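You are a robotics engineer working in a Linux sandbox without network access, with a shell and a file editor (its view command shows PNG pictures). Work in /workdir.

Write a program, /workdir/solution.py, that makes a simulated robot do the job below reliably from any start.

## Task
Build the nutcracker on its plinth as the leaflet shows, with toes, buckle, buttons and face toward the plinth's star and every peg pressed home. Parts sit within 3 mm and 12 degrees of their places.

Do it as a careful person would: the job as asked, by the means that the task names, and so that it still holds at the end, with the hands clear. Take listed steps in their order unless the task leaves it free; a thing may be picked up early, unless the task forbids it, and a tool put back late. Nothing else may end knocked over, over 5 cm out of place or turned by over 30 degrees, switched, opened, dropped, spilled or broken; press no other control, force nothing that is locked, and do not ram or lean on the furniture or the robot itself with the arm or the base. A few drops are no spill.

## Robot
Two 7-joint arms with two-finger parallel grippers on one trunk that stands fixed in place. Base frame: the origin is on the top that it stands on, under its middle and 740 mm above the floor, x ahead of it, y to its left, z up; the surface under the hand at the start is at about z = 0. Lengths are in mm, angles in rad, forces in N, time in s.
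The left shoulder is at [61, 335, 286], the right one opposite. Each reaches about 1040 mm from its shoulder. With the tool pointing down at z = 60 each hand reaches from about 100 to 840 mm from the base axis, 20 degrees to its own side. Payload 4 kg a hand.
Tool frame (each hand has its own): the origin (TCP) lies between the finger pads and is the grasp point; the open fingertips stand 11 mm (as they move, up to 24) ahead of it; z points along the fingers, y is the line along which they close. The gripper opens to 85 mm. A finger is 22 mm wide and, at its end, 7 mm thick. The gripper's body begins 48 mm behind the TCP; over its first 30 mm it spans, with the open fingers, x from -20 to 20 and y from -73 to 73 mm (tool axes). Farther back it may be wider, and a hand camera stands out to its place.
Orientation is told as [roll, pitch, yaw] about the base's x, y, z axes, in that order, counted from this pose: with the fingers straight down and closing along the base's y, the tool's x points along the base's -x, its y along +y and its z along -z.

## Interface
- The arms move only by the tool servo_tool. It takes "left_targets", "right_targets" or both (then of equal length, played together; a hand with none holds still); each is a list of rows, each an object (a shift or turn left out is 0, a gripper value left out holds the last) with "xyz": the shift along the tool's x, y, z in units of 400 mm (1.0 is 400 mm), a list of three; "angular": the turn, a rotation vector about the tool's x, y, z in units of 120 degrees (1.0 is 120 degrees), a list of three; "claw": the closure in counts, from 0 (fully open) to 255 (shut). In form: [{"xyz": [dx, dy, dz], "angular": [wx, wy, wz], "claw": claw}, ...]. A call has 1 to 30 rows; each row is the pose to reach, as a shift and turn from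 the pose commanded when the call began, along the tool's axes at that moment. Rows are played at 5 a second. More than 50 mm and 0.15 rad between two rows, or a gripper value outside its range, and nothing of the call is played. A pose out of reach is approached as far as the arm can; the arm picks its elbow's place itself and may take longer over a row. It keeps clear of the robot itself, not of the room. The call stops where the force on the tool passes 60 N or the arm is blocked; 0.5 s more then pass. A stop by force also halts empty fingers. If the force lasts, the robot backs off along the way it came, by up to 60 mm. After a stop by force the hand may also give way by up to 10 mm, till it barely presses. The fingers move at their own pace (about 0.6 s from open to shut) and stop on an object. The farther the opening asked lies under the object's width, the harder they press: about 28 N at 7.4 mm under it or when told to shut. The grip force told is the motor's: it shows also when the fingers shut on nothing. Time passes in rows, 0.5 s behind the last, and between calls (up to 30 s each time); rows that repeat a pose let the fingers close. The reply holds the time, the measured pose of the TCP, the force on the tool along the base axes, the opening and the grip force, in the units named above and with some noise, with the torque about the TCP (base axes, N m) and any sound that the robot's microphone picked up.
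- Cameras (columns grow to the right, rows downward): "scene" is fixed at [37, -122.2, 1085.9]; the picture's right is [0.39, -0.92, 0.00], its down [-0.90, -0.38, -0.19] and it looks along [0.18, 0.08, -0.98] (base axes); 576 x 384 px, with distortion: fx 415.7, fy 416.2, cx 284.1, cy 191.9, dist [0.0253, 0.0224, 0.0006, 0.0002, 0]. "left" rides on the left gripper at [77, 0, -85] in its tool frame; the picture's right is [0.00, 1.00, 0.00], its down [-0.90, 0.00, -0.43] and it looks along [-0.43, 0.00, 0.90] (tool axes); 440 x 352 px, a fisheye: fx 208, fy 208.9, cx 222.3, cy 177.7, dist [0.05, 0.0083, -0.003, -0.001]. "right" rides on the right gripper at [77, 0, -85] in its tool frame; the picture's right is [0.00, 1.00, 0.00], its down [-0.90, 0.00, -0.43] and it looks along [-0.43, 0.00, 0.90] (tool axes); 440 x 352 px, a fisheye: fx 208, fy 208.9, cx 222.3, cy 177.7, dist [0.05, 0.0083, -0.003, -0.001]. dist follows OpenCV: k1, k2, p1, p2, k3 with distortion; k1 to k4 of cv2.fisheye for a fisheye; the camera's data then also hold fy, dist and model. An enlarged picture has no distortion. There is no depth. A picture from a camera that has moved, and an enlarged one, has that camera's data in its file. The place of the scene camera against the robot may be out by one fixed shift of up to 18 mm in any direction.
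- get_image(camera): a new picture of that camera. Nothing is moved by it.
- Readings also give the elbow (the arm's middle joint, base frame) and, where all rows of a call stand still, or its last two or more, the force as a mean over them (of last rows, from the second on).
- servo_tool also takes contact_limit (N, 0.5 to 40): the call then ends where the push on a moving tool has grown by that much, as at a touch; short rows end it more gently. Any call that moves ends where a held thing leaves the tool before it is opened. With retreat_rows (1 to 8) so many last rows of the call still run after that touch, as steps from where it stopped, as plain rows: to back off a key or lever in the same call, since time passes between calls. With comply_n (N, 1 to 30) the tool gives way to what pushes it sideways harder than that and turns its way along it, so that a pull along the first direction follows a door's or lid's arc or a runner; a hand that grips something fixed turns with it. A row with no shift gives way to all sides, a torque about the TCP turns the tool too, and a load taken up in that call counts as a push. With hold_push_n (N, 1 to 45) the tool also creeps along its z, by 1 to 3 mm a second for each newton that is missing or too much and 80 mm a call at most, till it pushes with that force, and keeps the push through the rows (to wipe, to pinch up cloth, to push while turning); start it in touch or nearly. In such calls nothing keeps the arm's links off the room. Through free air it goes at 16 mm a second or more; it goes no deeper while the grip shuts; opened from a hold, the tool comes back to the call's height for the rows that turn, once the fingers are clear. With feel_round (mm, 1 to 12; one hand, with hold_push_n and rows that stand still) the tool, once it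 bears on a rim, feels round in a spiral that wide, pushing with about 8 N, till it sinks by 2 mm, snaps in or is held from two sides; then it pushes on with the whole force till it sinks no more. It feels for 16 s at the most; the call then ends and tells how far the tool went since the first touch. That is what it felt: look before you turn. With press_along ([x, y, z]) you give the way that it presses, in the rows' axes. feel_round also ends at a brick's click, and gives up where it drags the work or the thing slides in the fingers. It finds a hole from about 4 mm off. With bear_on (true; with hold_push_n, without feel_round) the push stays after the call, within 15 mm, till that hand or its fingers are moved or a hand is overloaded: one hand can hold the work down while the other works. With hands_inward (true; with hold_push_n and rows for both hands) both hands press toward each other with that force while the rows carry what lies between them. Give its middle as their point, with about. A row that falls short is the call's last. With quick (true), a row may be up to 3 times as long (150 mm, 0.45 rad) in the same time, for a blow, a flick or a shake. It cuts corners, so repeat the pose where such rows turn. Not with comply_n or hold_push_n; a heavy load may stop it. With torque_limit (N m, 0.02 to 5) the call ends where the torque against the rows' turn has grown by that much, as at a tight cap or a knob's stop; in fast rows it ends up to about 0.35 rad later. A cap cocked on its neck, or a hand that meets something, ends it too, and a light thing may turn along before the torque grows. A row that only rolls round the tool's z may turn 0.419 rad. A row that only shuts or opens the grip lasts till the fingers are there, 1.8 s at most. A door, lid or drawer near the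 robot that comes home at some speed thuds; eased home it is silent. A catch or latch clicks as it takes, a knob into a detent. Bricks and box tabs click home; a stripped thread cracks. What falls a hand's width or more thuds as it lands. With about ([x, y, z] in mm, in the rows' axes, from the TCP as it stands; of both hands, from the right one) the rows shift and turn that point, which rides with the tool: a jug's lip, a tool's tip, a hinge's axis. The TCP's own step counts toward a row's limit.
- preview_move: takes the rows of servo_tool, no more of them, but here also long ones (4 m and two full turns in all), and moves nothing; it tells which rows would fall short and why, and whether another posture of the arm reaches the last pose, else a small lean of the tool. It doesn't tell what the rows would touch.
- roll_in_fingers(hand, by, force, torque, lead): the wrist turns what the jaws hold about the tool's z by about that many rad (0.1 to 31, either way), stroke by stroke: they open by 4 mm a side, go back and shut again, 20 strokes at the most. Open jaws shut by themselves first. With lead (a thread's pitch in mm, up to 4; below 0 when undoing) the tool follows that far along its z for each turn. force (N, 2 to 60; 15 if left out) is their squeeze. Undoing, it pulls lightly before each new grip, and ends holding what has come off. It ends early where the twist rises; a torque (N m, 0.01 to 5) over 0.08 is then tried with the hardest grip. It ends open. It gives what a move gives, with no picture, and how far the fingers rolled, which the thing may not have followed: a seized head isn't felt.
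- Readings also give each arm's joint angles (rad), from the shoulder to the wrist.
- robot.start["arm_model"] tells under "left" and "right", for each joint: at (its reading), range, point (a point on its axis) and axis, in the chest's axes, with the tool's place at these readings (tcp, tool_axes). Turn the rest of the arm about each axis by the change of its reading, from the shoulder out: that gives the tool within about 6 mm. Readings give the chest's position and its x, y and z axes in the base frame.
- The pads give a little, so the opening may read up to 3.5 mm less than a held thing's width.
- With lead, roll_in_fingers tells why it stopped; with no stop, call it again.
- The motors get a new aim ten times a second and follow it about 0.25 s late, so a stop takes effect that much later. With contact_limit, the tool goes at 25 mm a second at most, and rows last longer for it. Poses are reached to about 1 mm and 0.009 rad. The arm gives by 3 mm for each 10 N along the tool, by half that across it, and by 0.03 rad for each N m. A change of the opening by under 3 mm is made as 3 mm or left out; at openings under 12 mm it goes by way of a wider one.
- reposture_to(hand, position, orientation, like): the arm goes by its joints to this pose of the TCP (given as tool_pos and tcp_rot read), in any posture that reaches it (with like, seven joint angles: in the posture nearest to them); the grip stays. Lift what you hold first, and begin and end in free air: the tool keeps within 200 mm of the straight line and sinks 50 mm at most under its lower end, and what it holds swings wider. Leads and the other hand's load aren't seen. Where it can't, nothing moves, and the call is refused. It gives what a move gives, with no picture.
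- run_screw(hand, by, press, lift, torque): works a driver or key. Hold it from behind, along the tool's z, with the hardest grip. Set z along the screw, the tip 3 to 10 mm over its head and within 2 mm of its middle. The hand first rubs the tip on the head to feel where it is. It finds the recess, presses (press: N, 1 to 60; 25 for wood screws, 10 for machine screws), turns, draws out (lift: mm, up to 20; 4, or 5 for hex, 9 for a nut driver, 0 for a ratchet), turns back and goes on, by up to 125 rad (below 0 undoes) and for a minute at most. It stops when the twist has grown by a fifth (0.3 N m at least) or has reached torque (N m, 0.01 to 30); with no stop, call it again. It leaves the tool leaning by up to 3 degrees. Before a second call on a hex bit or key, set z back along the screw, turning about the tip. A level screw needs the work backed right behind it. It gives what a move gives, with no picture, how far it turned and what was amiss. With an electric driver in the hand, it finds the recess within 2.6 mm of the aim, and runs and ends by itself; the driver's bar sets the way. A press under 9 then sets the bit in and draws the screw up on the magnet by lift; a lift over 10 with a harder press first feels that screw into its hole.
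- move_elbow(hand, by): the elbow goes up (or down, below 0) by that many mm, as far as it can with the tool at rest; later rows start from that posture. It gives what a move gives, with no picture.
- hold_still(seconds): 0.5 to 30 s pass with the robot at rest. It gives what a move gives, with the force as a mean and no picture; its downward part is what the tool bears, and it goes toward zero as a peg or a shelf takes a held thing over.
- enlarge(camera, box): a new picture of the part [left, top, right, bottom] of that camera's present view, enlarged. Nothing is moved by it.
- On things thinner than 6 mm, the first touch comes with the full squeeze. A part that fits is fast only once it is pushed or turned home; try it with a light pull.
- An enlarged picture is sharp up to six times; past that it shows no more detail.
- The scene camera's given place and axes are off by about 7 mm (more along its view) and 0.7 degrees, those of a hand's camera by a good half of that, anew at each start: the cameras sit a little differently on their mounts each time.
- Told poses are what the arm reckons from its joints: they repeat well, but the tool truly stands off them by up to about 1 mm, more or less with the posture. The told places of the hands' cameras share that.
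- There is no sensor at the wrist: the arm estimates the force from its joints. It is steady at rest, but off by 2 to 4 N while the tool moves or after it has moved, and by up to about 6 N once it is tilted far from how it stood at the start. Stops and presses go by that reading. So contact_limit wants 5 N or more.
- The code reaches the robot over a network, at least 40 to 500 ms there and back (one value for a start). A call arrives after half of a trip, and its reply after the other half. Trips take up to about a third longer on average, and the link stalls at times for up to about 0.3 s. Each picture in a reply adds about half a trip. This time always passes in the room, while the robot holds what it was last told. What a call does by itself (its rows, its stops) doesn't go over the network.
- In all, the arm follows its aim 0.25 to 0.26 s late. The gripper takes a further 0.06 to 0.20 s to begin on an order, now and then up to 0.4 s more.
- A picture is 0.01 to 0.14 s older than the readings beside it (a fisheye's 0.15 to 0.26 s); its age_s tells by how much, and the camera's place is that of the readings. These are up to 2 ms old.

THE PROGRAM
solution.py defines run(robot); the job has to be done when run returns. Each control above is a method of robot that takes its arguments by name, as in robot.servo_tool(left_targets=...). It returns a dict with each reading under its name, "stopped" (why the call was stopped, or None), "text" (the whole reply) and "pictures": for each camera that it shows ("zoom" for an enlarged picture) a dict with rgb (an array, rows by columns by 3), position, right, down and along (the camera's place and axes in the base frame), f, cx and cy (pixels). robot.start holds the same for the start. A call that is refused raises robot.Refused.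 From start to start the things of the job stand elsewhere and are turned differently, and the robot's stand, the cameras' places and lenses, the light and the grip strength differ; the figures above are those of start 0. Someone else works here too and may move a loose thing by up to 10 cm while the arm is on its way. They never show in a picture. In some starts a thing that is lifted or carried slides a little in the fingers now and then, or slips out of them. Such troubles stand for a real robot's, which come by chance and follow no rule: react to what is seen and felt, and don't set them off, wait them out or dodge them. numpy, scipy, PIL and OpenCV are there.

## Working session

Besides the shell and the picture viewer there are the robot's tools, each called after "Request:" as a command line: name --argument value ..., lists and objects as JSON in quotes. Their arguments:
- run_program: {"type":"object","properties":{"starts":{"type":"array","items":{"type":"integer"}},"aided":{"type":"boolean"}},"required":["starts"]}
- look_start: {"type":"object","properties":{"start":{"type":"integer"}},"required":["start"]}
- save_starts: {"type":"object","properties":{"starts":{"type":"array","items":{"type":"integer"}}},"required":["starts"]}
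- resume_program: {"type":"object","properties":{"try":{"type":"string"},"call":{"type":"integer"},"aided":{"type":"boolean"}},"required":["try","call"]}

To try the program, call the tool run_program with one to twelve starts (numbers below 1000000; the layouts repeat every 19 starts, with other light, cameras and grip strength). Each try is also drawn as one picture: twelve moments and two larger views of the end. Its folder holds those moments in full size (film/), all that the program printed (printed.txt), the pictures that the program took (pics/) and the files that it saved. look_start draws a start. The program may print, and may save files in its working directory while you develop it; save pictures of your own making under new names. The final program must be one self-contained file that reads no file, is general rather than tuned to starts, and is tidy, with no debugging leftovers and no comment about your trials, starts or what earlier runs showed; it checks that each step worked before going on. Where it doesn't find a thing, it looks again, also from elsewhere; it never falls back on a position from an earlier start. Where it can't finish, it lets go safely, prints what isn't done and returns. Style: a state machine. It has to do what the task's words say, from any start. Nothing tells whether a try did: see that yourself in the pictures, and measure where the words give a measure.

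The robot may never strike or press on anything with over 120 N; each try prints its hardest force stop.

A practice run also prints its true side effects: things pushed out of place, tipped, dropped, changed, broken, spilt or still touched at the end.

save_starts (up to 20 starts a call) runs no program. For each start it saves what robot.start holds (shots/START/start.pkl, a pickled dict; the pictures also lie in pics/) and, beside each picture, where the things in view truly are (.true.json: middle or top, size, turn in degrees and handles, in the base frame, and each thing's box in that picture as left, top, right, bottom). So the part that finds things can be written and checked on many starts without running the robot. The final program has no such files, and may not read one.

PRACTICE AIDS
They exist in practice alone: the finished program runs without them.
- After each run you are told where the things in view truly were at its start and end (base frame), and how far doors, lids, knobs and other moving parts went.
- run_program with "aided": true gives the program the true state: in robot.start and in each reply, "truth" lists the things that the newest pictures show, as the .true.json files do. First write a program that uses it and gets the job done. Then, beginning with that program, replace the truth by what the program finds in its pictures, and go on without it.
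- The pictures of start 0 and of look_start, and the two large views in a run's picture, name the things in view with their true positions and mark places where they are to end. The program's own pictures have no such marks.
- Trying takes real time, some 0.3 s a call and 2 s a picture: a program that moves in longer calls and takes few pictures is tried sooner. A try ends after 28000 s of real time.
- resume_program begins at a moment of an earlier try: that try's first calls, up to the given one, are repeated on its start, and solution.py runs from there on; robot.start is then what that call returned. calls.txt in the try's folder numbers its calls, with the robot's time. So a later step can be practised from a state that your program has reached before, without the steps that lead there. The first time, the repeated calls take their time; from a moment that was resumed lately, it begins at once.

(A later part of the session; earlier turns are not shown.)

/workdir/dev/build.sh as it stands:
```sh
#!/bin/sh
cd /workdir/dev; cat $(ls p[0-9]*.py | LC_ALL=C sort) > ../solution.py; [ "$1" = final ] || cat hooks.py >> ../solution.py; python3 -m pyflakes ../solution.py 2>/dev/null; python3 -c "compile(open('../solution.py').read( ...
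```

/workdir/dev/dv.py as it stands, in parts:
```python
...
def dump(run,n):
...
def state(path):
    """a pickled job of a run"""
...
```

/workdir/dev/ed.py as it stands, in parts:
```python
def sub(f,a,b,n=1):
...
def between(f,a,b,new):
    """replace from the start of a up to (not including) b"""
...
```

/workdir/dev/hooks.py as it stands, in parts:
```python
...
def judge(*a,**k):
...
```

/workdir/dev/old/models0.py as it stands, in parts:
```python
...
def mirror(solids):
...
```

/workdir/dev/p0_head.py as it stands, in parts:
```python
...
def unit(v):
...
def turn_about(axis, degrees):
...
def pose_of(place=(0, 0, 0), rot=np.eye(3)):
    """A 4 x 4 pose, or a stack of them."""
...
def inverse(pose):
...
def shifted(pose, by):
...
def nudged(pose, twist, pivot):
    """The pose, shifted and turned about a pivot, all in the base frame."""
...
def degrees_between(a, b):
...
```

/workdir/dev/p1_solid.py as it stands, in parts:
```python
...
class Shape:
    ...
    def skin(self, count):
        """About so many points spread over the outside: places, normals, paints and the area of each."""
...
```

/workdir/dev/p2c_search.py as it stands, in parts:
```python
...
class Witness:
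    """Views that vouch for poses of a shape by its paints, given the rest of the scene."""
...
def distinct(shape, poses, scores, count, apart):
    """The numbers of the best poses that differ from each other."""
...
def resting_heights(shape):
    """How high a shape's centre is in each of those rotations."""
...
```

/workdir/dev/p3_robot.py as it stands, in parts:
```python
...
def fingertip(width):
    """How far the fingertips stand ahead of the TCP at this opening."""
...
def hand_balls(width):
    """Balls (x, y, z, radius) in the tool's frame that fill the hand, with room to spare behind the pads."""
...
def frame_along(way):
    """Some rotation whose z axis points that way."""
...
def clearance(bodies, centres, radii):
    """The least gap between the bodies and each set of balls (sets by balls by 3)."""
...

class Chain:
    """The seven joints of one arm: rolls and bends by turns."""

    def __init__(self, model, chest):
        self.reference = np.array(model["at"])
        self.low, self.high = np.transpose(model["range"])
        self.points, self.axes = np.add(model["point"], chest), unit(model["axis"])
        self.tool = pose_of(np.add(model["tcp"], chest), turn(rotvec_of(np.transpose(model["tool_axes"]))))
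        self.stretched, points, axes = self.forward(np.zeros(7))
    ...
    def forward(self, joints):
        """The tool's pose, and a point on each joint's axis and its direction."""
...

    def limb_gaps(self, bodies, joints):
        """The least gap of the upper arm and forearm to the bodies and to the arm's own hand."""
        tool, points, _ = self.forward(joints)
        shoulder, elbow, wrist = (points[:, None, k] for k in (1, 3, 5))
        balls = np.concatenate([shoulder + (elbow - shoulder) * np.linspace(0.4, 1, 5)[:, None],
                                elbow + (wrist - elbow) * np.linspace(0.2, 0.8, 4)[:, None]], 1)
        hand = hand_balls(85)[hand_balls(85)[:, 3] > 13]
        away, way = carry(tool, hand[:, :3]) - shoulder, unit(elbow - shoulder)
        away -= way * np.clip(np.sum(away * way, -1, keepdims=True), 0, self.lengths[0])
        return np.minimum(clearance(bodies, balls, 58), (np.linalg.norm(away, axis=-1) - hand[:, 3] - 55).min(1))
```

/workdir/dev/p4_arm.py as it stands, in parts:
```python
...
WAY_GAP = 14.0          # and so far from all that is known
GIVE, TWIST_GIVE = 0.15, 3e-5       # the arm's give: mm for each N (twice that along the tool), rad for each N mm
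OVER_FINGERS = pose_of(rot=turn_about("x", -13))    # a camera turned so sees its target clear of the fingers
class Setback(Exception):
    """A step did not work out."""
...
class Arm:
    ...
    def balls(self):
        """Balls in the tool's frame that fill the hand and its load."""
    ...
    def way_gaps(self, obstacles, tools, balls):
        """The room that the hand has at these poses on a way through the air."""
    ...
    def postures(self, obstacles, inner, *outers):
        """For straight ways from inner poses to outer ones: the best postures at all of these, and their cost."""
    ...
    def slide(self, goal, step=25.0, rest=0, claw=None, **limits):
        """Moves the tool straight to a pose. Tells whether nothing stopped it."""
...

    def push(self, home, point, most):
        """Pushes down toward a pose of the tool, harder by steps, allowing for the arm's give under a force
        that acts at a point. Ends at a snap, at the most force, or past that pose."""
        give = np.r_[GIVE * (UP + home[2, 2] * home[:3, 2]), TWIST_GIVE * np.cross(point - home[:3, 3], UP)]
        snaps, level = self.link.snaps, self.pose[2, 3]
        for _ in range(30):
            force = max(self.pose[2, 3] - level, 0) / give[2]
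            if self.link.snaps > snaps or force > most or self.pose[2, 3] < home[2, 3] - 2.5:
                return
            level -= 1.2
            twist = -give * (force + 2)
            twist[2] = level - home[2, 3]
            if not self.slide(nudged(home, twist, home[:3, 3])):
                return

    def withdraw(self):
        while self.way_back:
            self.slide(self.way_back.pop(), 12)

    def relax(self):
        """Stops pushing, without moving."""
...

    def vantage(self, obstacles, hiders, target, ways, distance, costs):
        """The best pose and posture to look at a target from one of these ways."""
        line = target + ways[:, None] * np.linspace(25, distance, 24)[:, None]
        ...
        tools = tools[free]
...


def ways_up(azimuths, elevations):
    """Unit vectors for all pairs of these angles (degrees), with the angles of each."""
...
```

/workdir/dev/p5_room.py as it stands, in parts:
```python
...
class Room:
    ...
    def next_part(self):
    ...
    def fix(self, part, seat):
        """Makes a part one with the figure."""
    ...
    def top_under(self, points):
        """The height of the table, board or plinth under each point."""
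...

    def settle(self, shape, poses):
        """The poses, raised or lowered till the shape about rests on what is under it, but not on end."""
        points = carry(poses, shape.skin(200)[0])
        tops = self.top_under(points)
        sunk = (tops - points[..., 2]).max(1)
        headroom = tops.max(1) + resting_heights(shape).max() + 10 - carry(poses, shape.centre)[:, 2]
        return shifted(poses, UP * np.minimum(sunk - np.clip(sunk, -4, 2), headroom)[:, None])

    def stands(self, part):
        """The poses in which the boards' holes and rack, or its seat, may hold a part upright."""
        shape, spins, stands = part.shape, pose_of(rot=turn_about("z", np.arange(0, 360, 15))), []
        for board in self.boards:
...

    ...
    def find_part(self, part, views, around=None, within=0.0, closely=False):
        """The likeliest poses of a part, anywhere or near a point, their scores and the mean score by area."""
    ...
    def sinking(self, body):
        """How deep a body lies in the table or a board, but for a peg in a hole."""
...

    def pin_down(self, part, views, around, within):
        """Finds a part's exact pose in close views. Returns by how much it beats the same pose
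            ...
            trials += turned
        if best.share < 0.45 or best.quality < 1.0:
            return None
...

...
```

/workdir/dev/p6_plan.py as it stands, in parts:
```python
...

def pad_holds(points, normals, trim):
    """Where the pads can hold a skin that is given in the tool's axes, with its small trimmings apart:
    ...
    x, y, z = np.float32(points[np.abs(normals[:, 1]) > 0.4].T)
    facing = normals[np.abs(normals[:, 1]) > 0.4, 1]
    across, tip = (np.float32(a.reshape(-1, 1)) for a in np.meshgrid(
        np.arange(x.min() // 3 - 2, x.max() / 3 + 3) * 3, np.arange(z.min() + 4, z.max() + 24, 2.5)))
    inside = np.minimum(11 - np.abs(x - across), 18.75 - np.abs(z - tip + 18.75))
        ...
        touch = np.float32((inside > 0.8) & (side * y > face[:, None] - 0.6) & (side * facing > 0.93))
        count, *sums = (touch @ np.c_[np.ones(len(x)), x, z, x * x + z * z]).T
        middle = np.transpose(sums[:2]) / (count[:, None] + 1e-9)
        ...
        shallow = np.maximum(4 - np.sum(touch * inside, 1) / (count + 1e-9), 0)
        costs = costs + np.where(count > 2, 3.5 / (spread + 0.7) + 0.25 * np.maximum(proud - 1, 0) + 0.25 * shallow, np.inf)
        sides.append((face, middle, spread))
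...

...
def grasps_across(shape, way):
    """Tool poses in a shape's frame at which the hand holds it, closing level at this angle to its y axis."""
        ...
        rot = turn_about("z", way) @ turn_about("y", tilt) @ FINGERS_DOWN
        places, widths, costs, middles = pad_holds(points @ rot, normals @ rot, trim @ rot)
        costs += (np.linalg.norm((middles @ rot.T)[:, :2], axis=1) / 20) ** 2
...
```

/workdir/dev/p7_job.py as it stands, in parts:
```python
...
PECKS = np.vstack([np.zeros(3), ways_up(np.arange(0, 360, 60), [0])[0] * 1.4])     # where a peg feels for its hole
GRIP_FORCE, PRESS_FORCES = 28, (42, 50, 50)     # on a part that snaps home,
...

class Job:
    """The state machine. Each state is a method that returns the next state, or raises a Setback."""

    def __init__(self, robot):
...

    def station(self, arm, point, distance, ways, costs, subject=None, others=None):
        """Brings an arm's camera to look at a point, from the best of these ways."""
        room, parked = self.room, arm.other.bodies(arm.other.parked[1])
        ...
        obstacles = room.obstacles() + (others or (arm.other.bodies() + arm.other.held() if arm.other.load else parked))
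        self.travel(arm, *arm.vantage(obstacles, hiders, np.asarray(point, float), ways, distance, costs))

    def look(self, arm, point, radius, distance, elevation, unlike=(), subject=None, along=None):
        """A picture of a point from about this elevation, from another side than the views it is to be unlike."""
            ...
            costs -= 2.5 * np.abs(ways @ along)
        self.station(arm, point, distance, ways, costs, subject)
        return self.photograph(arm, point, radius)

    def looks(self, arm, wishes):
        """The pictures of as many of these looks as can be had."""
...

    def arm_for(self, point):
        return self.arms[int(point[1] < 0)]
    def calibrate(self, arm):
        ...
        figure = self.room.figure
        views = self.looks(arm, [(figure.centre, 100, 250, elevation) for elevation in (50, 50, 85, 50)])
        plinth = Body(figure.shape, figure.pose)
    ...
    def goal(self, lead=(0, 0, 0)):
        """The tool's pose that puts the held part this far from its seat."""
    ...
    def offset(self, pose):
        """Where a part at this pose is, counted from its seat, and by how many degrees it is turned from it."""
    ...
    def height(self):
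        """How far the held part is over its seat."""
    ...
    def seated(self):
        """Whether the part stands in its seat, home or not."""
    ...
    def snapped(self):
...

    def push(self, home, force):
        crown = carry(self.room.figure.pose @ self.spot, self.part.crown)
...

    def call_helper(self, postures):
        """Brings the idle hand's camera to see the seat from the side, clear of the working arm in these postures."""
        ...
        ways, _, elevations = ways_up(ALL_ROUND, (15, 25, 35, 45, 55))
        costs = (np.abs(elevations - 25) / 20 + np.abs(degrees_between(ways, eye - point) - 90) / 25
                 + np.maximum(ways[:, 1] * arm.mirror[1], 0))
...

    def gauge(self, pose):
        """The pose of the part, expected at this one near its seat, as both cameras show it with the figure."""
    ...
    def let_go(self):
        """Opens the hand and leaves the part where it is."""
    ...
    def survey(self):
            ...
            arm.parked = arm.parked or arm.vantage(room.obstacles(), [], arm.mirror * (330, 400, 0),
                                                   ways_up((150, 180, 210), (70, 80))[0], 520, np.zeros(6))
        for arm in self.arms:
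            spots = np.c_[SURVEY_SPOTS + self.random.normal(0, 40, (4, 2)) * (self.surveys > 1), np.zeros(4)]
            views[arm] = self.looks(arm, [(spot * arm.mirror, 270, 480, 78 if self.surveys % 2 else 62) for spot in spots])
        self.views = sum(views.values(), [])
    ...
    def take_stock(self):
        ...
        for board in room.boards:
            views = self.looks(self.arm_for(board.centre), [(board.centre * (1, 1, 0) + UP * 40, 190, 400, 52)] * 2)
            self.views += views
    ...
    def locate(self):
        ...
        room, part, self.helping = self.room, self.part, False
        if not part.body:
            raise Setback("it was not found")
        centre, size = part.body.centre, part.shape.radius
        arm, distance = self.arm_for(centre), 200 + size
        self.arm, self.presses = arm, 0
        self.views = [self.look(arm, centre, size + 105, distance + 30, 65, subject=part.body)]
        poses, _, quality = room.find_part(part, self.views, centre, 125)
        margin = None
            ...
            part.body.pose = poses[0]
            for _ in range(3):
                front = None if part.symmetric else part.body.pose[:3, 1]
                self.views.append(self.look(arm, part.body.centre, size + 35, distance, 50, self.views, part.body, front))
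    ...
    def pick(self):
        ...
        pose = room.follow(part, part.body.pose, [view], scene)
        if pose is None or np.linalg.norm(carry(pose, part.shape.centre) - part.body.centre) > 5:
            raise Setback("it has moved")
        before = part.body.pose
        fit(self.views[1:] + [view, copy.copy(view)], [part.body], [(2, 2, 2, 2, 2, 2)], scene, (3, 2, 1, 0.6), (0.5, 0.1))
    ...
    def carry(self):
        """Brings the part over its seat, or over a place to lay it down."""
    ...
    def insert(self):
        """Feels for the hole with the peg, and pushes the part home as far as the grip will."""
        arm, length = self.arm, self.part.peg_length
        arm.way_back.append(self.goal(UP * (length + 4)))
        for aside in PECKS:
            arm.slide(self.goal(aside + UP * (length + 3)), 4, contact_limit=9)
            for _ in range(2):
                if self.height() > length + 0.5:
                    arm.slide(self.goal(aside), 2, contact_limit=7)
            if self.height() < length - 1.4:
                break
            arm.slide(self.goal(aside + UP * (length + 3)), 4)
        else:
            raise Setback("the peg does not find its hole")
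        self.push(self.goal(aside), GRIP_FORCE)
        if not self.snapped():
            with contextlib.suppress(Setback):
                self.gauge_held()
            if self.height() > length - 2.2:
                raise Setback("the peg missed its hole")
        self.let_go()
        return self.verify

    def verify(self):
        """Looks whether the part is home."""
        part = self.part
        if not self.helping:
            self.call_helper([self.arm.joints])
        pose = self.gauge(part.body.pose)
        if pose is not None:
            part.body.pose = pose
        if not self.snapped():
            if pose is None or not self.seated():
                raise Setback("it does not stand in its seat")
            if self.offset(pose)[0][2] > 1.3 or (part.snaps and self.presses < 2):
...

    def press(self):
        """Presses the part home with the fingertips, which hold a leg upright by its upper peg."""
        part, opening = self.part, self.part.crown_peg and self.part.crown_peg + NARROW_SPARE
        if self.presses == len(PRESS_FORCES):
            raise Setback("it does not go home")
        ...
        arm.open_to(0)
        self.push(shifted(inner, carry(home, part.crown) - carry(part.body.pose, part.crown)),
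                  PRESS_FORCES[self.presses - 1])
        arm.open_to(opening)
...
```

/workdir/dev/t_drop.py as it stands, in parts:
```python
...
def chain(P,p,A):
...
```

View /workdir/v/a.png

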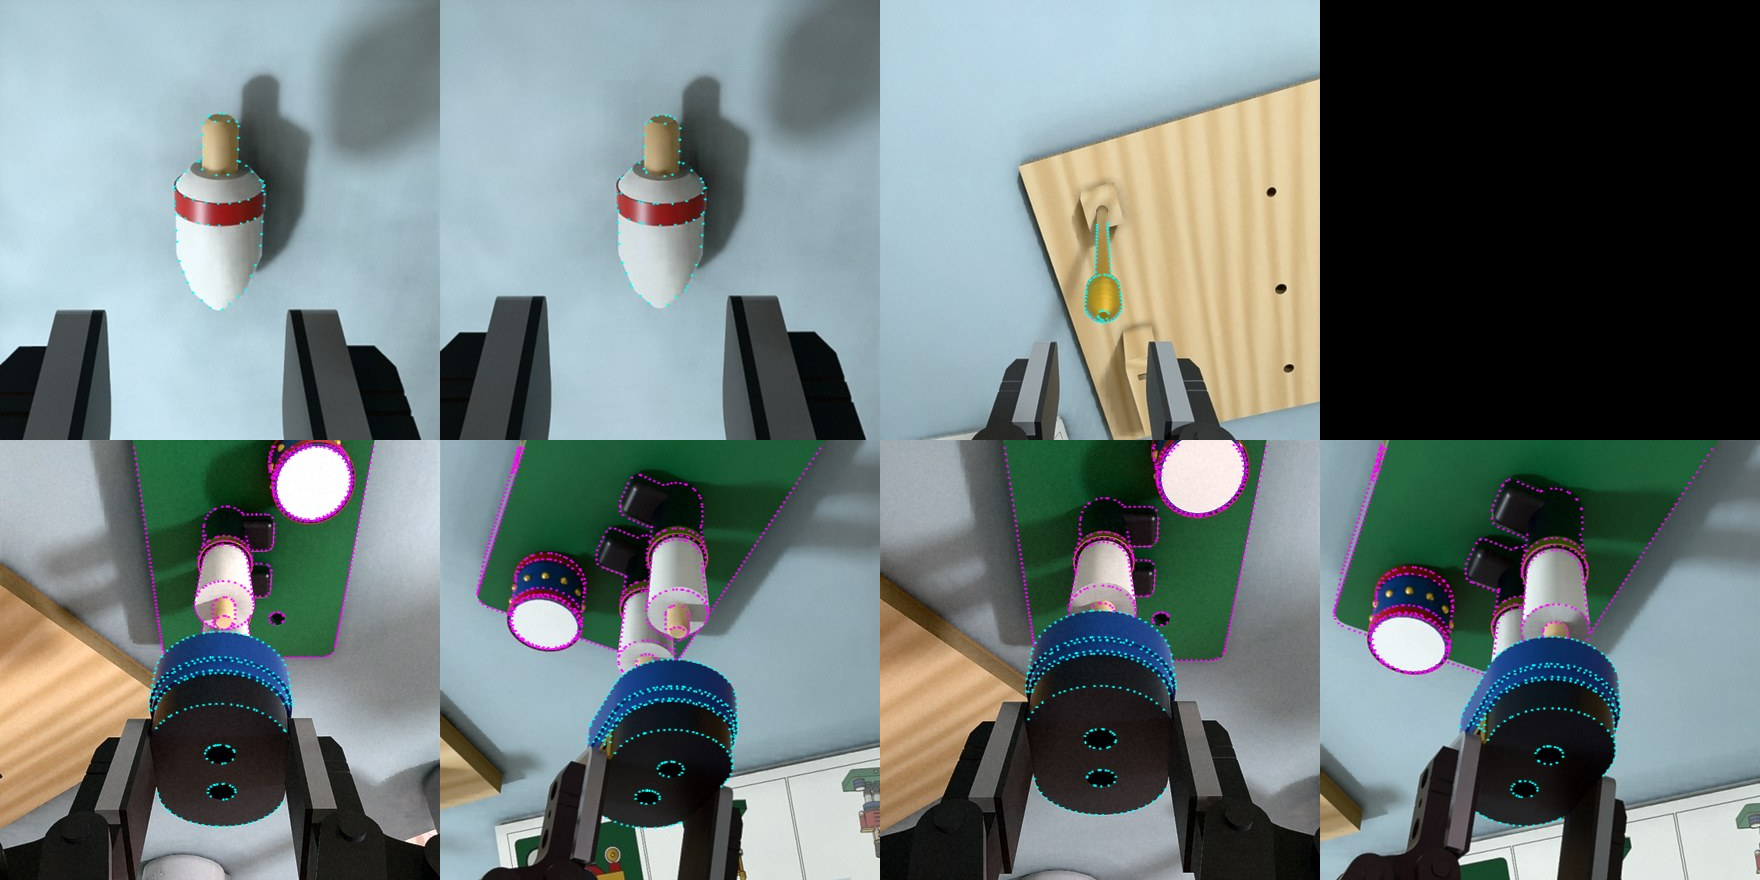

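```bash
cd /workdir/dev; cp p*.py hooks.py bak/; cat ed.py; cat > e1.py <<'EOF'
from ed import *
# --- push by measured force, on past the snap
between('p4_arm.py','    def push(self, home','    def withdraw(self):','''    def push(self, home, point, most):
        """Pushes down toward a pose of the tool, harder by steps, allowing for the arm's give under a force
        that acts at a point. Ends at the most force, at somewhat more than a snap took, or past that pose."""
        give = np.r_[GIVE * (UP + home[2, 2] * home[:3, 2]), TWIST_GIVE * np.cross(point - home[:3, 3], UP)]
        snaps, level, unloaded = self.link.snaps, self.pose[2, 3], self.force[2]
        for _ in range(32):
            force = self.force[2] - unloaded
            if self.link.snaps > snaps:
                snaps, most = self.link.snaps, max(force, 5) + 7
            if force > most or self.pose[2, 3] < home[2, 3] - 2.5:
                return
            level -= 1.2
            twist = -give * (self.pose[2, 3] - level) / give[2]
            twist[2] = level - home[2, 3]
            if not self.slide(nudged(home, twist, home[:3, 3])):
                return

''')
between('p4_arm.py','    def vantage(self','def ways_up','''    def vantage(self, obstacles, hiders, target, offsets, costs):
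        """The best pose and posture to look at a target from one of these offsets."""
        lines = target + offsets[:, None] * np.linspace(0.09, 1, 24)[:, None]
        costs = np.repeat(costs + np.maximum(12 - clearance(hiders, lines, 0), 0) * 0.5, 12)
        cameras = pose_of(target + offsets, frame_along(-offsets))[:, None] @ pose_of(
            rot=turn_about("z", np.arange(0, 360, 30))) @ OVER_FINGERS
        tools = (cameras @ inverse(self.mount)).reshape(-1, 4, 4)
        least, best = np.inf, None
        for some in np.array_split(np.argsort(costs), len(costs) // 400 + 1):
            some = some[(costs[some] < least - 0.5) & (self.way_gaps(obstacles, tools[some], self.balls()) > WAY_GAP + 10)]
            if len(some):
                joints, strain = self.postures(obstacles, tools[some])
                limbs = self.chain.limbs(joints[:, 0])[:, :, None]
                in_sight = np.linalg.norm(limbs - lines[some // 12, None], axis=-1).min((1, 2))
                totals = (costs[some] + strain + 0.15 * np.abs(joints[:, 0] - self.joints).sum(1)
                          + np.maximum(130 - in_sight, 0) / 20)
                if totals.min() < least:
                    least, best = totals.min(), (tools[some[totals.argmin()]], joints[totals.argmin(), 0])
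        if not best:
            raise Setback("no place to look from")
        return best


''')
between('p3_robot.py','    def limb_gaps(self, bodies','        hand = hand_balls(85)','''    def limbs(self, joints):
        """Points along the upper arm and the forearm."""
        shoulder, elbow, wrist = np.moveaxis(self.forward(joints)[1][:, 1::2, None], 1, 0)
        return np.concatenate([shoulder + (elbow - shoulder) * np.linspace(0.4, 1, 5)[:, None],
                               elbow + (wrist - elbow) * np.linspace(0.2, 0.8, 4)[:, None]], 1)

    def limb_gaps(self, bodies, joints):
        """The least gap of the upper arm and forearm to the bodies and to the arm's own hand."""
        tool, points, _ = self.forward(joints)
        shoulder, elbow = points[:, 1:2], points[:, 3:4]
''')
sub('p3_robot.py','''        return np.minimum(clearance(bodies, balls, 58), (np.linalg.norm(away, axis=-1) - hand[:, 3] - 55).min(1))''',
'''        return np.minimum(clearance(bodies, limbs_at(points), 58), (np.linalg.norm(away, axis=-1) - hand[:, 3] - 55).min(1))''')
between('p3_robot.py','    def limbs(self, joints)','    def limb_gaps(self, bodies','')
sub('p3_robot.py','class Chain:','''def limbs_at(points):
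    """Points along the upper arm and the forearm, from those on the joints' axes."""
    shoulder, elbow, wrist = (points[:, None, k] for k in (1, 3, 5))
    return np.concatenate([shoulder + (elbow - shoulder) * np.linspace(0.4, 1, 5)[:, None],
                           elbow + (wrist - elbow) * np.linspace(0.2, 0.8, 4)[:, None]], 1)


class Chain:''')
sub('p4_arm.py','self.chain.limbs(joints[:, 0])[:, :, None]','limbs_at(self.chain.forward(joints[:, 0])[1])[:, :, None]')

# --- job
J='p7_job.py'
between(J,'PECKS = ','\n\nclass Job','''PECKS = np.vstack([np.zeros(3), ways_up(np.arange(0, 360, 60), [0])[0] * 1.1,      # where a peg feels for its hole
                   ways_up(np.arange(15, 360, 30), [0])[0] * 2.1])
LOOSE_FORCES = 5, 8, 12, 12         # the most that a part is pushed with, in the grip and then press by press,
SNAP_FORCES = 22, 28, 38, 45        # if it sits loosely and if it snaps home
''')
sub(J,'def station(self, arm, point, distance, ways, costs, subject=None, others=None):\n        """Brings an arm\'s camera to look at a point, from the best of these ways."""',
      'def station(self, arm, point, offsets, costs, subject=None, others=None):\n        """Brings an arm\'s camera to look at a point, from the best of these offsets."""')
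sub(J,'np.asarray(point, float), ways, distance, costs))','point, offsets, costs))')
sub(J,'self.station(arm, point, distance, ways, costs, subject)','self.station(arm, point, ways * distance, costs, subject)')
between(J,'    def looks(self, arm, wishes)','    def arm_for','''    def looks(self, arm, point, radius, distance, elevations):
        """The pictures of as many looks at a point as can be had, each from another side."""
        views = []
        for elevation in elevations:
            with contextlib.suppress(Setback):
                views.append(self.look(arm, point, radius, distance, elevation, views))
        return views

''')
sub(J,'self.looks(arm, [(figure.centre, 100, 250, elevation) for elevation in (50, 50, 85, 50)])','self.looks(arm, figure.centre, 100, 250, (50, 50, 85, 50))')
sub(J,'''            views[arm] = self.looks(arm, [(spot * arm.mirror, 270, 480, 78 if self.surveys % 2 else 62) for spot in spots])''',
'''            views[arm] = [view for spot in spots * arm.mirror
                          for view in self.looks(arm, spot, 270, 480, [78 if self.surveys % 2 else 62])]''')
sub(J,'self.looks(self.arm_for(board.centre), [(board.centre * (1, 1, 0) + UP * 40, 190, 400, 52)] * 2)','self.looks(self.arm_for(board.centre), board.centre * (1, 1, 0) + UP * 40, 190, 400, (52, 52))')
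sub(J,'ways_up((150, 180, 210), (70, 80))[0], 520, np.zeros(6))','ways_up((150, 180, 210), (70, 80))[0] * 520, np.zeros(6))')
between(J,'        costs = (np.abs(elevations - 25) / 20','    def gauge(self, pose)','''        costs = (np.abs(elevations - 25) / 20 + ((degrees_between(ways, eye - point) - 90) / 32) ** 2
                 + np.maximum(ways[:, 1] * arm.mirror[1], 0))
        distances = np.array([[210], [280], [360], [450]])
        with contextlib.suppress(Setback):
            self.station(arm.other, point, (ways * distances[:, None]).reshape(-1, 3),
                         (costs + np.abs(distances - 260) / 130).ravel(), part.body, ghosts)
            self.helping = True

''')
between(J,'    def push(self, home, force)','    def call_helper','''    def push(self, home):
        crown = carry(self.room.figure.pose @ self.spot, self.part.crown)
        self.arm.push(home, crown, (SNAP_FORCES if self.part.snaps else LOOSE_FORCES)[self.presses])
        self.arm.relax()

''')
between(J,'''        """Feels for the hole with the peg''','    def press(self)','''        """Feels for the hole with the peg, and pushes the part home as far as the grip will.
        A peg that has been pushed in is never pulled back, as the figure would come along."""
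        arm, length = self.arm, self.part.peg_length
        arm.way_back.append(self.goal(UP * (length + 4)))
        for aside in PECKS:
            arm.slide(self.goal(aside + UP * (length + 3)), 4, contact_limit=9)
            for _ in range(2):
                if self.height() > length + 0.5:
                    arm.slide(self.goal(aside), 2, contact_limit=7)
            if self.height() < length - 2.3:
                self.push(self.goal(aside))
                self.let_go()
                return self.verify
            arm.slide(self.goal(aside + UP * (length + 3)), 4)
        raise Setback("the peg does not find its hole")

    def verify(self):
        """Looks whether the part is home."""
        part = self.part
        if not self.helping:
            self.call_helper([self.arm.joints])
        pose = self.gauge(part.body.pose)
        if pose is not None:
            part.body.pose = pose
        if not self.snapped() and (pose is None or not self.seated()):
            raise Setback("it does not stand in its seat")
        proud = pose is not None and self.offset(pose)[0][2] > 1.2
        if (proud and not self.presses) if self.snapped() else proud or (part.snaps and self.presses < 2):
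            return self.press
        self.room.fix(part, self.seat)
        return self.choose

''')
sub(J,'if self.presses == len(PRESS_FORCES):','if self.presses == len(SNAP_FORCES) - 1:')
sub(J,'''carry(part.body.pose, part.crown)),
                  PRESS_FORCES[self.presses - 1])''','''carry(part.body.pose, part.crown)))''')
between(J,'        if not part.body:\n            raise Setback("it was not found")','        centre, size =','''        if not part.body:
            part.not_at = []
            raise Setback("it was not found")
''')
between(J,'        poses, _, quality = room.find_part(part, self.views, centre, 125)','            for _ in range(3):\n                front','''        trials, margin = room.trials(part, self.views, centre, 125, 0.5), None
        if trials:
            part.body = trials[0].body
''')
between(J,'        if pose is None or np.linalg.norm(carry(pose','        before = part.body.pose','''        sight = unit(part.body.centre - view.eye)
        if pose is None or np.linalg.norm(np.cross(carry(pose, part.shape.centre) - part.body.centre, sight)) > 4:
            raise Setback("it has moved")
''')

# --- room
R='p5_room.py'
between(R,'    def settle(self','    def stands(self','''    def settle(self, shape, poses):
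        """The poses, raised or lowered till the shape about rests on what is under it.
        Those in which it would stand on end are put out of sight."""
        points = carry(poses, shape.skin(200)[0])
        tops = self.top_under(points)
        sunk = (tops - points[..., 2]).max(1)
        rise = sunk - np.clip(sunk, -4, 2)
        headroom = tops.max(1) + resting_heights(shape).max() + 10 - carry(poses, shape.centre)[:, 2]
        return shifted(poses, UP * np.where(rise < headroom, rise, -500)[:, None])

''')
between(R,'    def pin_down(self','        if best.share < 0.45','''    def ranked(self, trials):
        return sorted(trials, key=lambda trial: 150 * max(self.sinking(trial.body) - 2, 0) - trial.score)

    def trials(self, part, views, around, within, least):
        """A part's likeliest poses near a point, fitted by its edges, best first; none if its paints are too faint."""
        poses, scores, quality = self.find_part(part, views, around, within, closely=True)
        if quality < least:
            return []
        scene = self.scene([part.body])
        witness = Witness(views, scene)
        return self.ranked([judge(witness, scene, part.shape, pose)
                            for pose in poses[distinct(part.shape, poses, scores, 4, 3)]])

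    def pin_down(self, part, views, around, within):
        """Finds a part's exact pose in close views. Returns by how much it beats the same pose
        turned half round, or None if the part is not there."""
        trials, scene = self.trials(part, views, around, within, 1.0), self.scene([part.body])
        if not trials:
            return None
        witness = Witness(views, scene)
        for spins in ((45, 90, 135, 180, 225, 270, 315), (180,)) if not part.symmetric else ((),):
            best = self.ranked(trials)[0]
            turned = [judge(witness, scene, part.shape, best.body.pose @ pose_of(rot=turn_about("z", spin)))
                      for spin in spins]
            trials += turned
''')

# --- grasps: no holds on a slope
P='p6_plan.py'
sub(P,'    facing = normals[np.abs(normals[:, 1]) > 0.4, 1]\n','    slant_x, facing, slant_z = normals[np.abs(normals[:, 1]) > 0.4].T\n')
sub(P,'np.c_[np.ones(len(x)), x, z, x * x + z * z]).T','np.c_[np.ones(len(x)), x, z, x * x + z * z, slant_x, slant_z]).T')
sub(P,'''        costs = costs + np.where(count > 2, 3.5 / (spread + 0.7) + 0.25 * np.maximum(proud - 1, 0) + 0.25 * shallow, np.inf)''',
'''        slope = np.maximum(np.hypot(*sums[3:]) / (count + 1e-9) - 0.06, 0)
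        costs = costs + np.where(count > 2, 3.5 / (spread + 0.7) + 0.25 * np.maximum(proud - 1, 0) + 0.25 * shallow
                                 + (slope / 0.06) ** 2, np.inf)''')
EOF
python3 e1.py && ./build.sh && cat > t1.py <<'EOF'
from dv import *
for shape in (PLUME,LEG,HAT,STAFF):
    g=grasps_across(shape,0); g=g[g['family']==90]
    ax=g['tool'][:,:3,2]; tip=g['tool'][:,:3,3]+ax*fingertip(g['width'])[:,None]; depth=np.sum(tip[:,:2]*ax[:,:2],1)
    for d in np.unique(depth.round(0))[:6]:
        k=depth.round(0)==d; print(round(d,1),'n',k.sum(),'cost',g['cost'][k].min().round(2),'z',g['tool'][k,2,3].min().round(),g['tool'][k,2,3].max().round(),end=' | ')
    print()
for run,n in (('015_start2',78),('015_start0',101),('015_start0',131)):
    job=state(run+'/state*_choose.pkl'); import glob
    f=sorted(glob.glob(f'/workdir/runs/{run}/state*_choose.pkl'),key=lambda f:int(f.split('state')[-1].split('_')[0]))
    job=[j for j in (state(x.split('runs/')[1]) for x in f[10:]) if j.room.next_part().name=='staff'][0]
    d=dump(run,n); part=job.room.next_part(); t=time.time()
    T=job.room.trials(part,d['views'][:1],part.body.centre,125,0.5); print(time.time()-t,[(t.body.centre,round(t.score),round(t.share,2),round(t.quality,1)) for t in T])
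EOF
python3 t1.py
```

```text
def sub(f,a,b,n=1):
    s=open(f).read()
    assert s.count(a)>=1,(f,'missing',a[:70])
    assert n==0 or s.count(a)==n,(f,s.count(a),a[:70])
    open(f,'w').write(s.replace(a,b))
def between(f,a,b,new):
    """replace from the start of a up to (not including) b"""
    s=open(f).read(); assert s.count(a)==1,(f,s.count(a),a); i=s.index(a); j=s.index(b,i+1) if b else len(s)
    open(f,'w').write(s[:i]+new+s[j:])
2425 ../solution.py
2.0 n 7 cost 3.1 z 0.0 18.0 | 5.0 n 10 cost 1.75 z -15.0 21.0 | 7.0 n 10 cost 1.69 z -15.0 21.0 | 10.0 n 10 cost 1.62 z -15.0 21.0 | 12.0 n 10 cost 1.56 z -15.0 21.0 | 15.0 n 10 cost 1.5 z -15.0 21.0 | 
2.0 n 15 cost 3.62 z 0.0 60.0 | 4.0 n 21 cost 2.26 z -3.0 75.0 | 7.0 n 21 cost 1.99 z -3.0 75.0 | 9.0 n 21 cost 1.93 z -3.0 75.0 | 12.0 n 21 cost 1.88 z -3.0 75.0 | 14.0 n 21 cost 1.83 z -3.0 75.0 | 
1.0 n 16 cost 2.77 z -3.0 48.0 | 4.0 n 18 cost 1.75 z -6.0 48.0 | 6.0 n 17 cost 1.23 z -6.0 48.0 | 9.0 n 17 cost 1.09 z -6.0 48.0 | 11.0 n 17 cost 1.03 z -6.0 48.0 | 14.0 n 17 cost 0.98 z -6.0 48.0 | 
1.0 n 18 cost 2.74 z 0.0 168.0 | 3.0 n 57 cost 1.87 z -12.0 171.0 | 6.0 n 57 cost 1.24 z -12.0 171.0 | 8.0 n 57 cost 1.17 z -12.0 171.0 | 11.0 n 57 cost 1.11 z -12.0 171.0 | 13.0 n 57 cost 1.05 z -12.0 171.0 | 
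0.3101322650909424 [(array([ 330.33, -322.43,   97.89]), 1342, np.float64(0.67), np.float64(1.2)), (array([ 329.6 , -321.37,   95.82]), 1280, np.float64(0.71), np.float64(1.1)), (array([ 329.9 , -321.81,   95.4 ]), 1249, np.float64(0.69), np.float64(1.1)), (array([ 329.84, -321.73,   96.07]), 1184, np.float64(0.67), np.float64(1.0))]
0.17950725555419922 [(array([ 442.73, -410.79,   94.01]), 1427, np.float64(0.72), np.float64(1.2)), (array([ 442.83, -411.71,   95.13]), 1361, np.float64(0.68), np.float64(1.2)), (array([ 442.81, -412.21,   95.  ]), 1275, np.float64(0.69), np.float64(1.1)), (array([ 428.83, -332.74,   23.27]), 550, np.float64(0.35), np.float64(0.5))]
0.2050461769104004 [(array([ 444.08, -409.65,   94.6 ]), 1493, np.float64(0.7), np.float64(1.4)), (array([ 443.64, -412.33,   93.69]), 1333, np.float64(0.65), np.float64(1.2)), (array([ 443.52, -412.77,   95.23]), 1300, np.float64(0.65), np.float64(1.1)), (array([ 443.46, -413.6 ,   94.13]), 1283, np.float64(0.68), np.float64(1.0))]
```

```bash
cd /workdir/dev; python3 - <<'EOF'
from ed import *
P='p6_plan.py'
sub(P,'(slope / 0.06) ** 2','(slope / 0.035) ** 2')
sub(P,'np.arange(z.min() + 4, z.max() + 24, 2.5)))','np.arange(z.min() + 4, z.max() + 24, step)))')
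sub(P,'def pad_holds(points, normals, trim):','def pad_holds(points, normals, trim, step):')
sub(P,'pad_holds(points @ rot, normals @ rot, trim @ rot)','pad_holds(points @ rot, normals @ rot, trim @ rot, min(2.5, shape.radius / 15))')
EOF
sed -i '/^for run,n/,$d' t1.py; python3 t1.py; cat t_drop.py
```

```text
3.0 n 10 cost 2.16 z -15.0 21.0 | 4.0 n 10 cost 1.75 z -15.0 21.0 | 6.0 n 10 cost 1.72 z -15.0 21.0 | 7.0 n 10 cost 1.69 z -15.0 21.0 | 8.0 n 10 cost 1.66 z -15.0 21.0 | 9.0 n 10 cost 1.63 z -15.0 21.0 | 
2.0 n 1 cost 4.4 z 9.0 9.0 | 4.0 n 21 cost 2.31 z -3.0 75.0 | 7.0 n 21 cost 1.99 z -3.0 75.0 | 9.0 n 21 cost 1.93 z -3.0 75.0 | 12.0 n 21 cost 1.88 z -3.0 75.0 | 14.0 n 21 cost 1.83 z -3.0 75.0 | 
2.0 n 11 cost 3.5 z 12.0 45.0 | 4.0 n 18 cost 1.75 z -6.0 48.0 | 6.0 n 17 cost 1.29 z -6.0 48.0 | 8.0 n 17 cost 1.11 z -6.0 48.0 | 10.0 n 17 cost 1.06 z -6.0 48.0 | 13.0 n 17 cost 1.0 z -6.0 48.0 | 
1.0 n 18 cost 2.74 z 0.0 168.0 | 3.0 n 57 cost 1.87 z -12.0 171.0 | 6.0 n 57 cost 1.24 z -12.0 171.0 | 8.0 n 57 cost 1.17 z -12.0 171.0 | 11.0 n 57 cost 1.11 z -12.0 171.0 | 13.0 n 57 cost 1.05 z -12.0 171.0 | 
exec(open('dv.py').read())
# t_drop.py layout part-index count : dropped parts in random resting poses
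def room_of(n,rng):
    A=arms_of(n); room=Room(A); T=truth(n); g=lambda s:[t for t in T if s in t['name']]
    room.figure=true_body(g('plinth')[0]); room.boards=[true_body(g('body board')[0]),true_body(g('head board')[0])]; room.leaflet=true_body(g('leaflet')[0])
    room.set_table(np.array([(-50,room.leaflet.centre[0]+130),(room.boards[1].centre[1]-330,room.boards[0].centre[1]+360)]))
    used=[]
    for p in room.parts:
        t=[t for t in T if TRUE[t['name']] is p.shape and t not in used][0]; used.append(t); p.body=true_body(t)
        if t['tilt']>30:
            R=resting_turns(p.shape); H=resting_heights(p.shape); k=rng.choice(np.nonzero(np.abs(R[:,2,2])<0.3)[0] if p.shape is not LEG else np.nonzero((np.abs(R[:,2,2])<0.3)&(H<12))[0])
            Q=turn_about('z',t['yaw']+(90 if int(os.environ.get('FLIP',0)) else -90)-np.degrees(np.arctan2(R[k][1,2],R[k][0,2])))@R[k]
            p.body=Body(p.shape,poses_at(p.shape,np.array([[*t['centre'][:2],H[k]]]),Q[None])[0])
    for a in A:
        a.parked=a.vantage(room.obstacles(),[],a.mirror*(330,400,0),ways_up([180,150,210],[80,70])[0],520,np.zeros(6)); a.floor=LOOSE_HEIGHT
    return A,room
def chain(P,p,A):
    out=[]
    for _ in range(4):
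        pl=P.plan(p,A)
        if not pl or pl.cost>=16:
            fr=P.freeing(p,A)
            if fr or not pl: return out+[f'FREE{fr.cost:.0f}w{fr.grasp["width"]:.0f}' if fr else 'NONE'],None
        out.append(f"{pl.arm.hand[0]}{pl.cost:.0f}({degrees_between(pl.pick.inner[:3,2],-UP):.0f}/{degrees_between(pl.place.inner[:3,2],-UP):.0f})")
        if pl.goal.seat: return out,pl
        q=pl.goal.pose; R=resting_turns(p.shape); d=degrees_between(R[:,2],q[2,:3])
        for r in np.split(R,18)[0]:
            for t in toppling_to(p.shape,r):
                if degrees_between(t[2,:3],q[2,:3])<0.5: q=q@inverse(t)@laid(p.shape,r); out[-1]+='T'; break
        p.body=Body(p.shape,q)
    return out+['LOOP'],None
def drop(room,p,rng,k):
    R=resting_turns(p.shape); H=resting_heights(p.shape); n=len(R)//18
    for _ in range(200):
        j=k%n+n*rng.integers(18); c=p.body.centre+(room.figure.centre-p.body.centre)*rng.random()+rng.normal(0,40,3); c[2]=room.top_under(c[None])[0]+H[j]
        pose=poses_at(p.shape,c[None],R[j:j+1])[0]
        if clearance(room.obstacles([p.body]),carry(pose,p.shape.skin(200)[0])[None],0)[0]>-0.5 and clearance(room.obstacles([p.body,room.table,*room.boards]),carry(pose,p.shape.skin(200)[0])[None],0)[0]>12: return Body(p.shape,pose),-R[j][2]
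if __name__=='__main__':
  if sys.argv[1]=='all':
    for n in map(int,sys.argv[2:]):
        A,room=room_of(n,np.random.default_rng(n)); P=Planner(room); o=[]; t=time.time()
        for p in room.parts:
            out,pl=chain(P,p,A); o.append('>'.join(out)); room.fix(p,pl.goal.seat if pl else p.seats[0])
        print(n,' '.join(o),f'{time.time()-t:.0f}s',flush=True)
  else:
    i=int(sys.argv[1])
    for k in map(int,sys.argv[2].split(',')):
      o=[]
      for n in map(int,sys.argv[3].split(',')):
        rng=np.random.default_rng(n*100+k); A,room=room_of(n,rng); P=Planner(room)
        for p in room.parts[:i]: room.fix(p,p.seats[0])
        p=room.parts[i]; p.body,down=drop(room,p,rng,k); o.append('>'.join(chain(P,p,A)[0]))
      print(p.name,down.round(1),' | '.join(o),flush=True)
```

```bash
cd /workdir/dev; sed -i 's/\[80,70\])\[0\],520,/[80,70])[0]*520,/' t_drop.py; ./build.sh; (OMP_NUM_THREADS=1 nice -n 15 python3 t_drop.py all 0 1 2 3 4 5 6 7 8 9 10 11 12 13 14 15 16 17 18 > plans0.txt 2>&1 &)
```

```text
2425 ../solution.py
```

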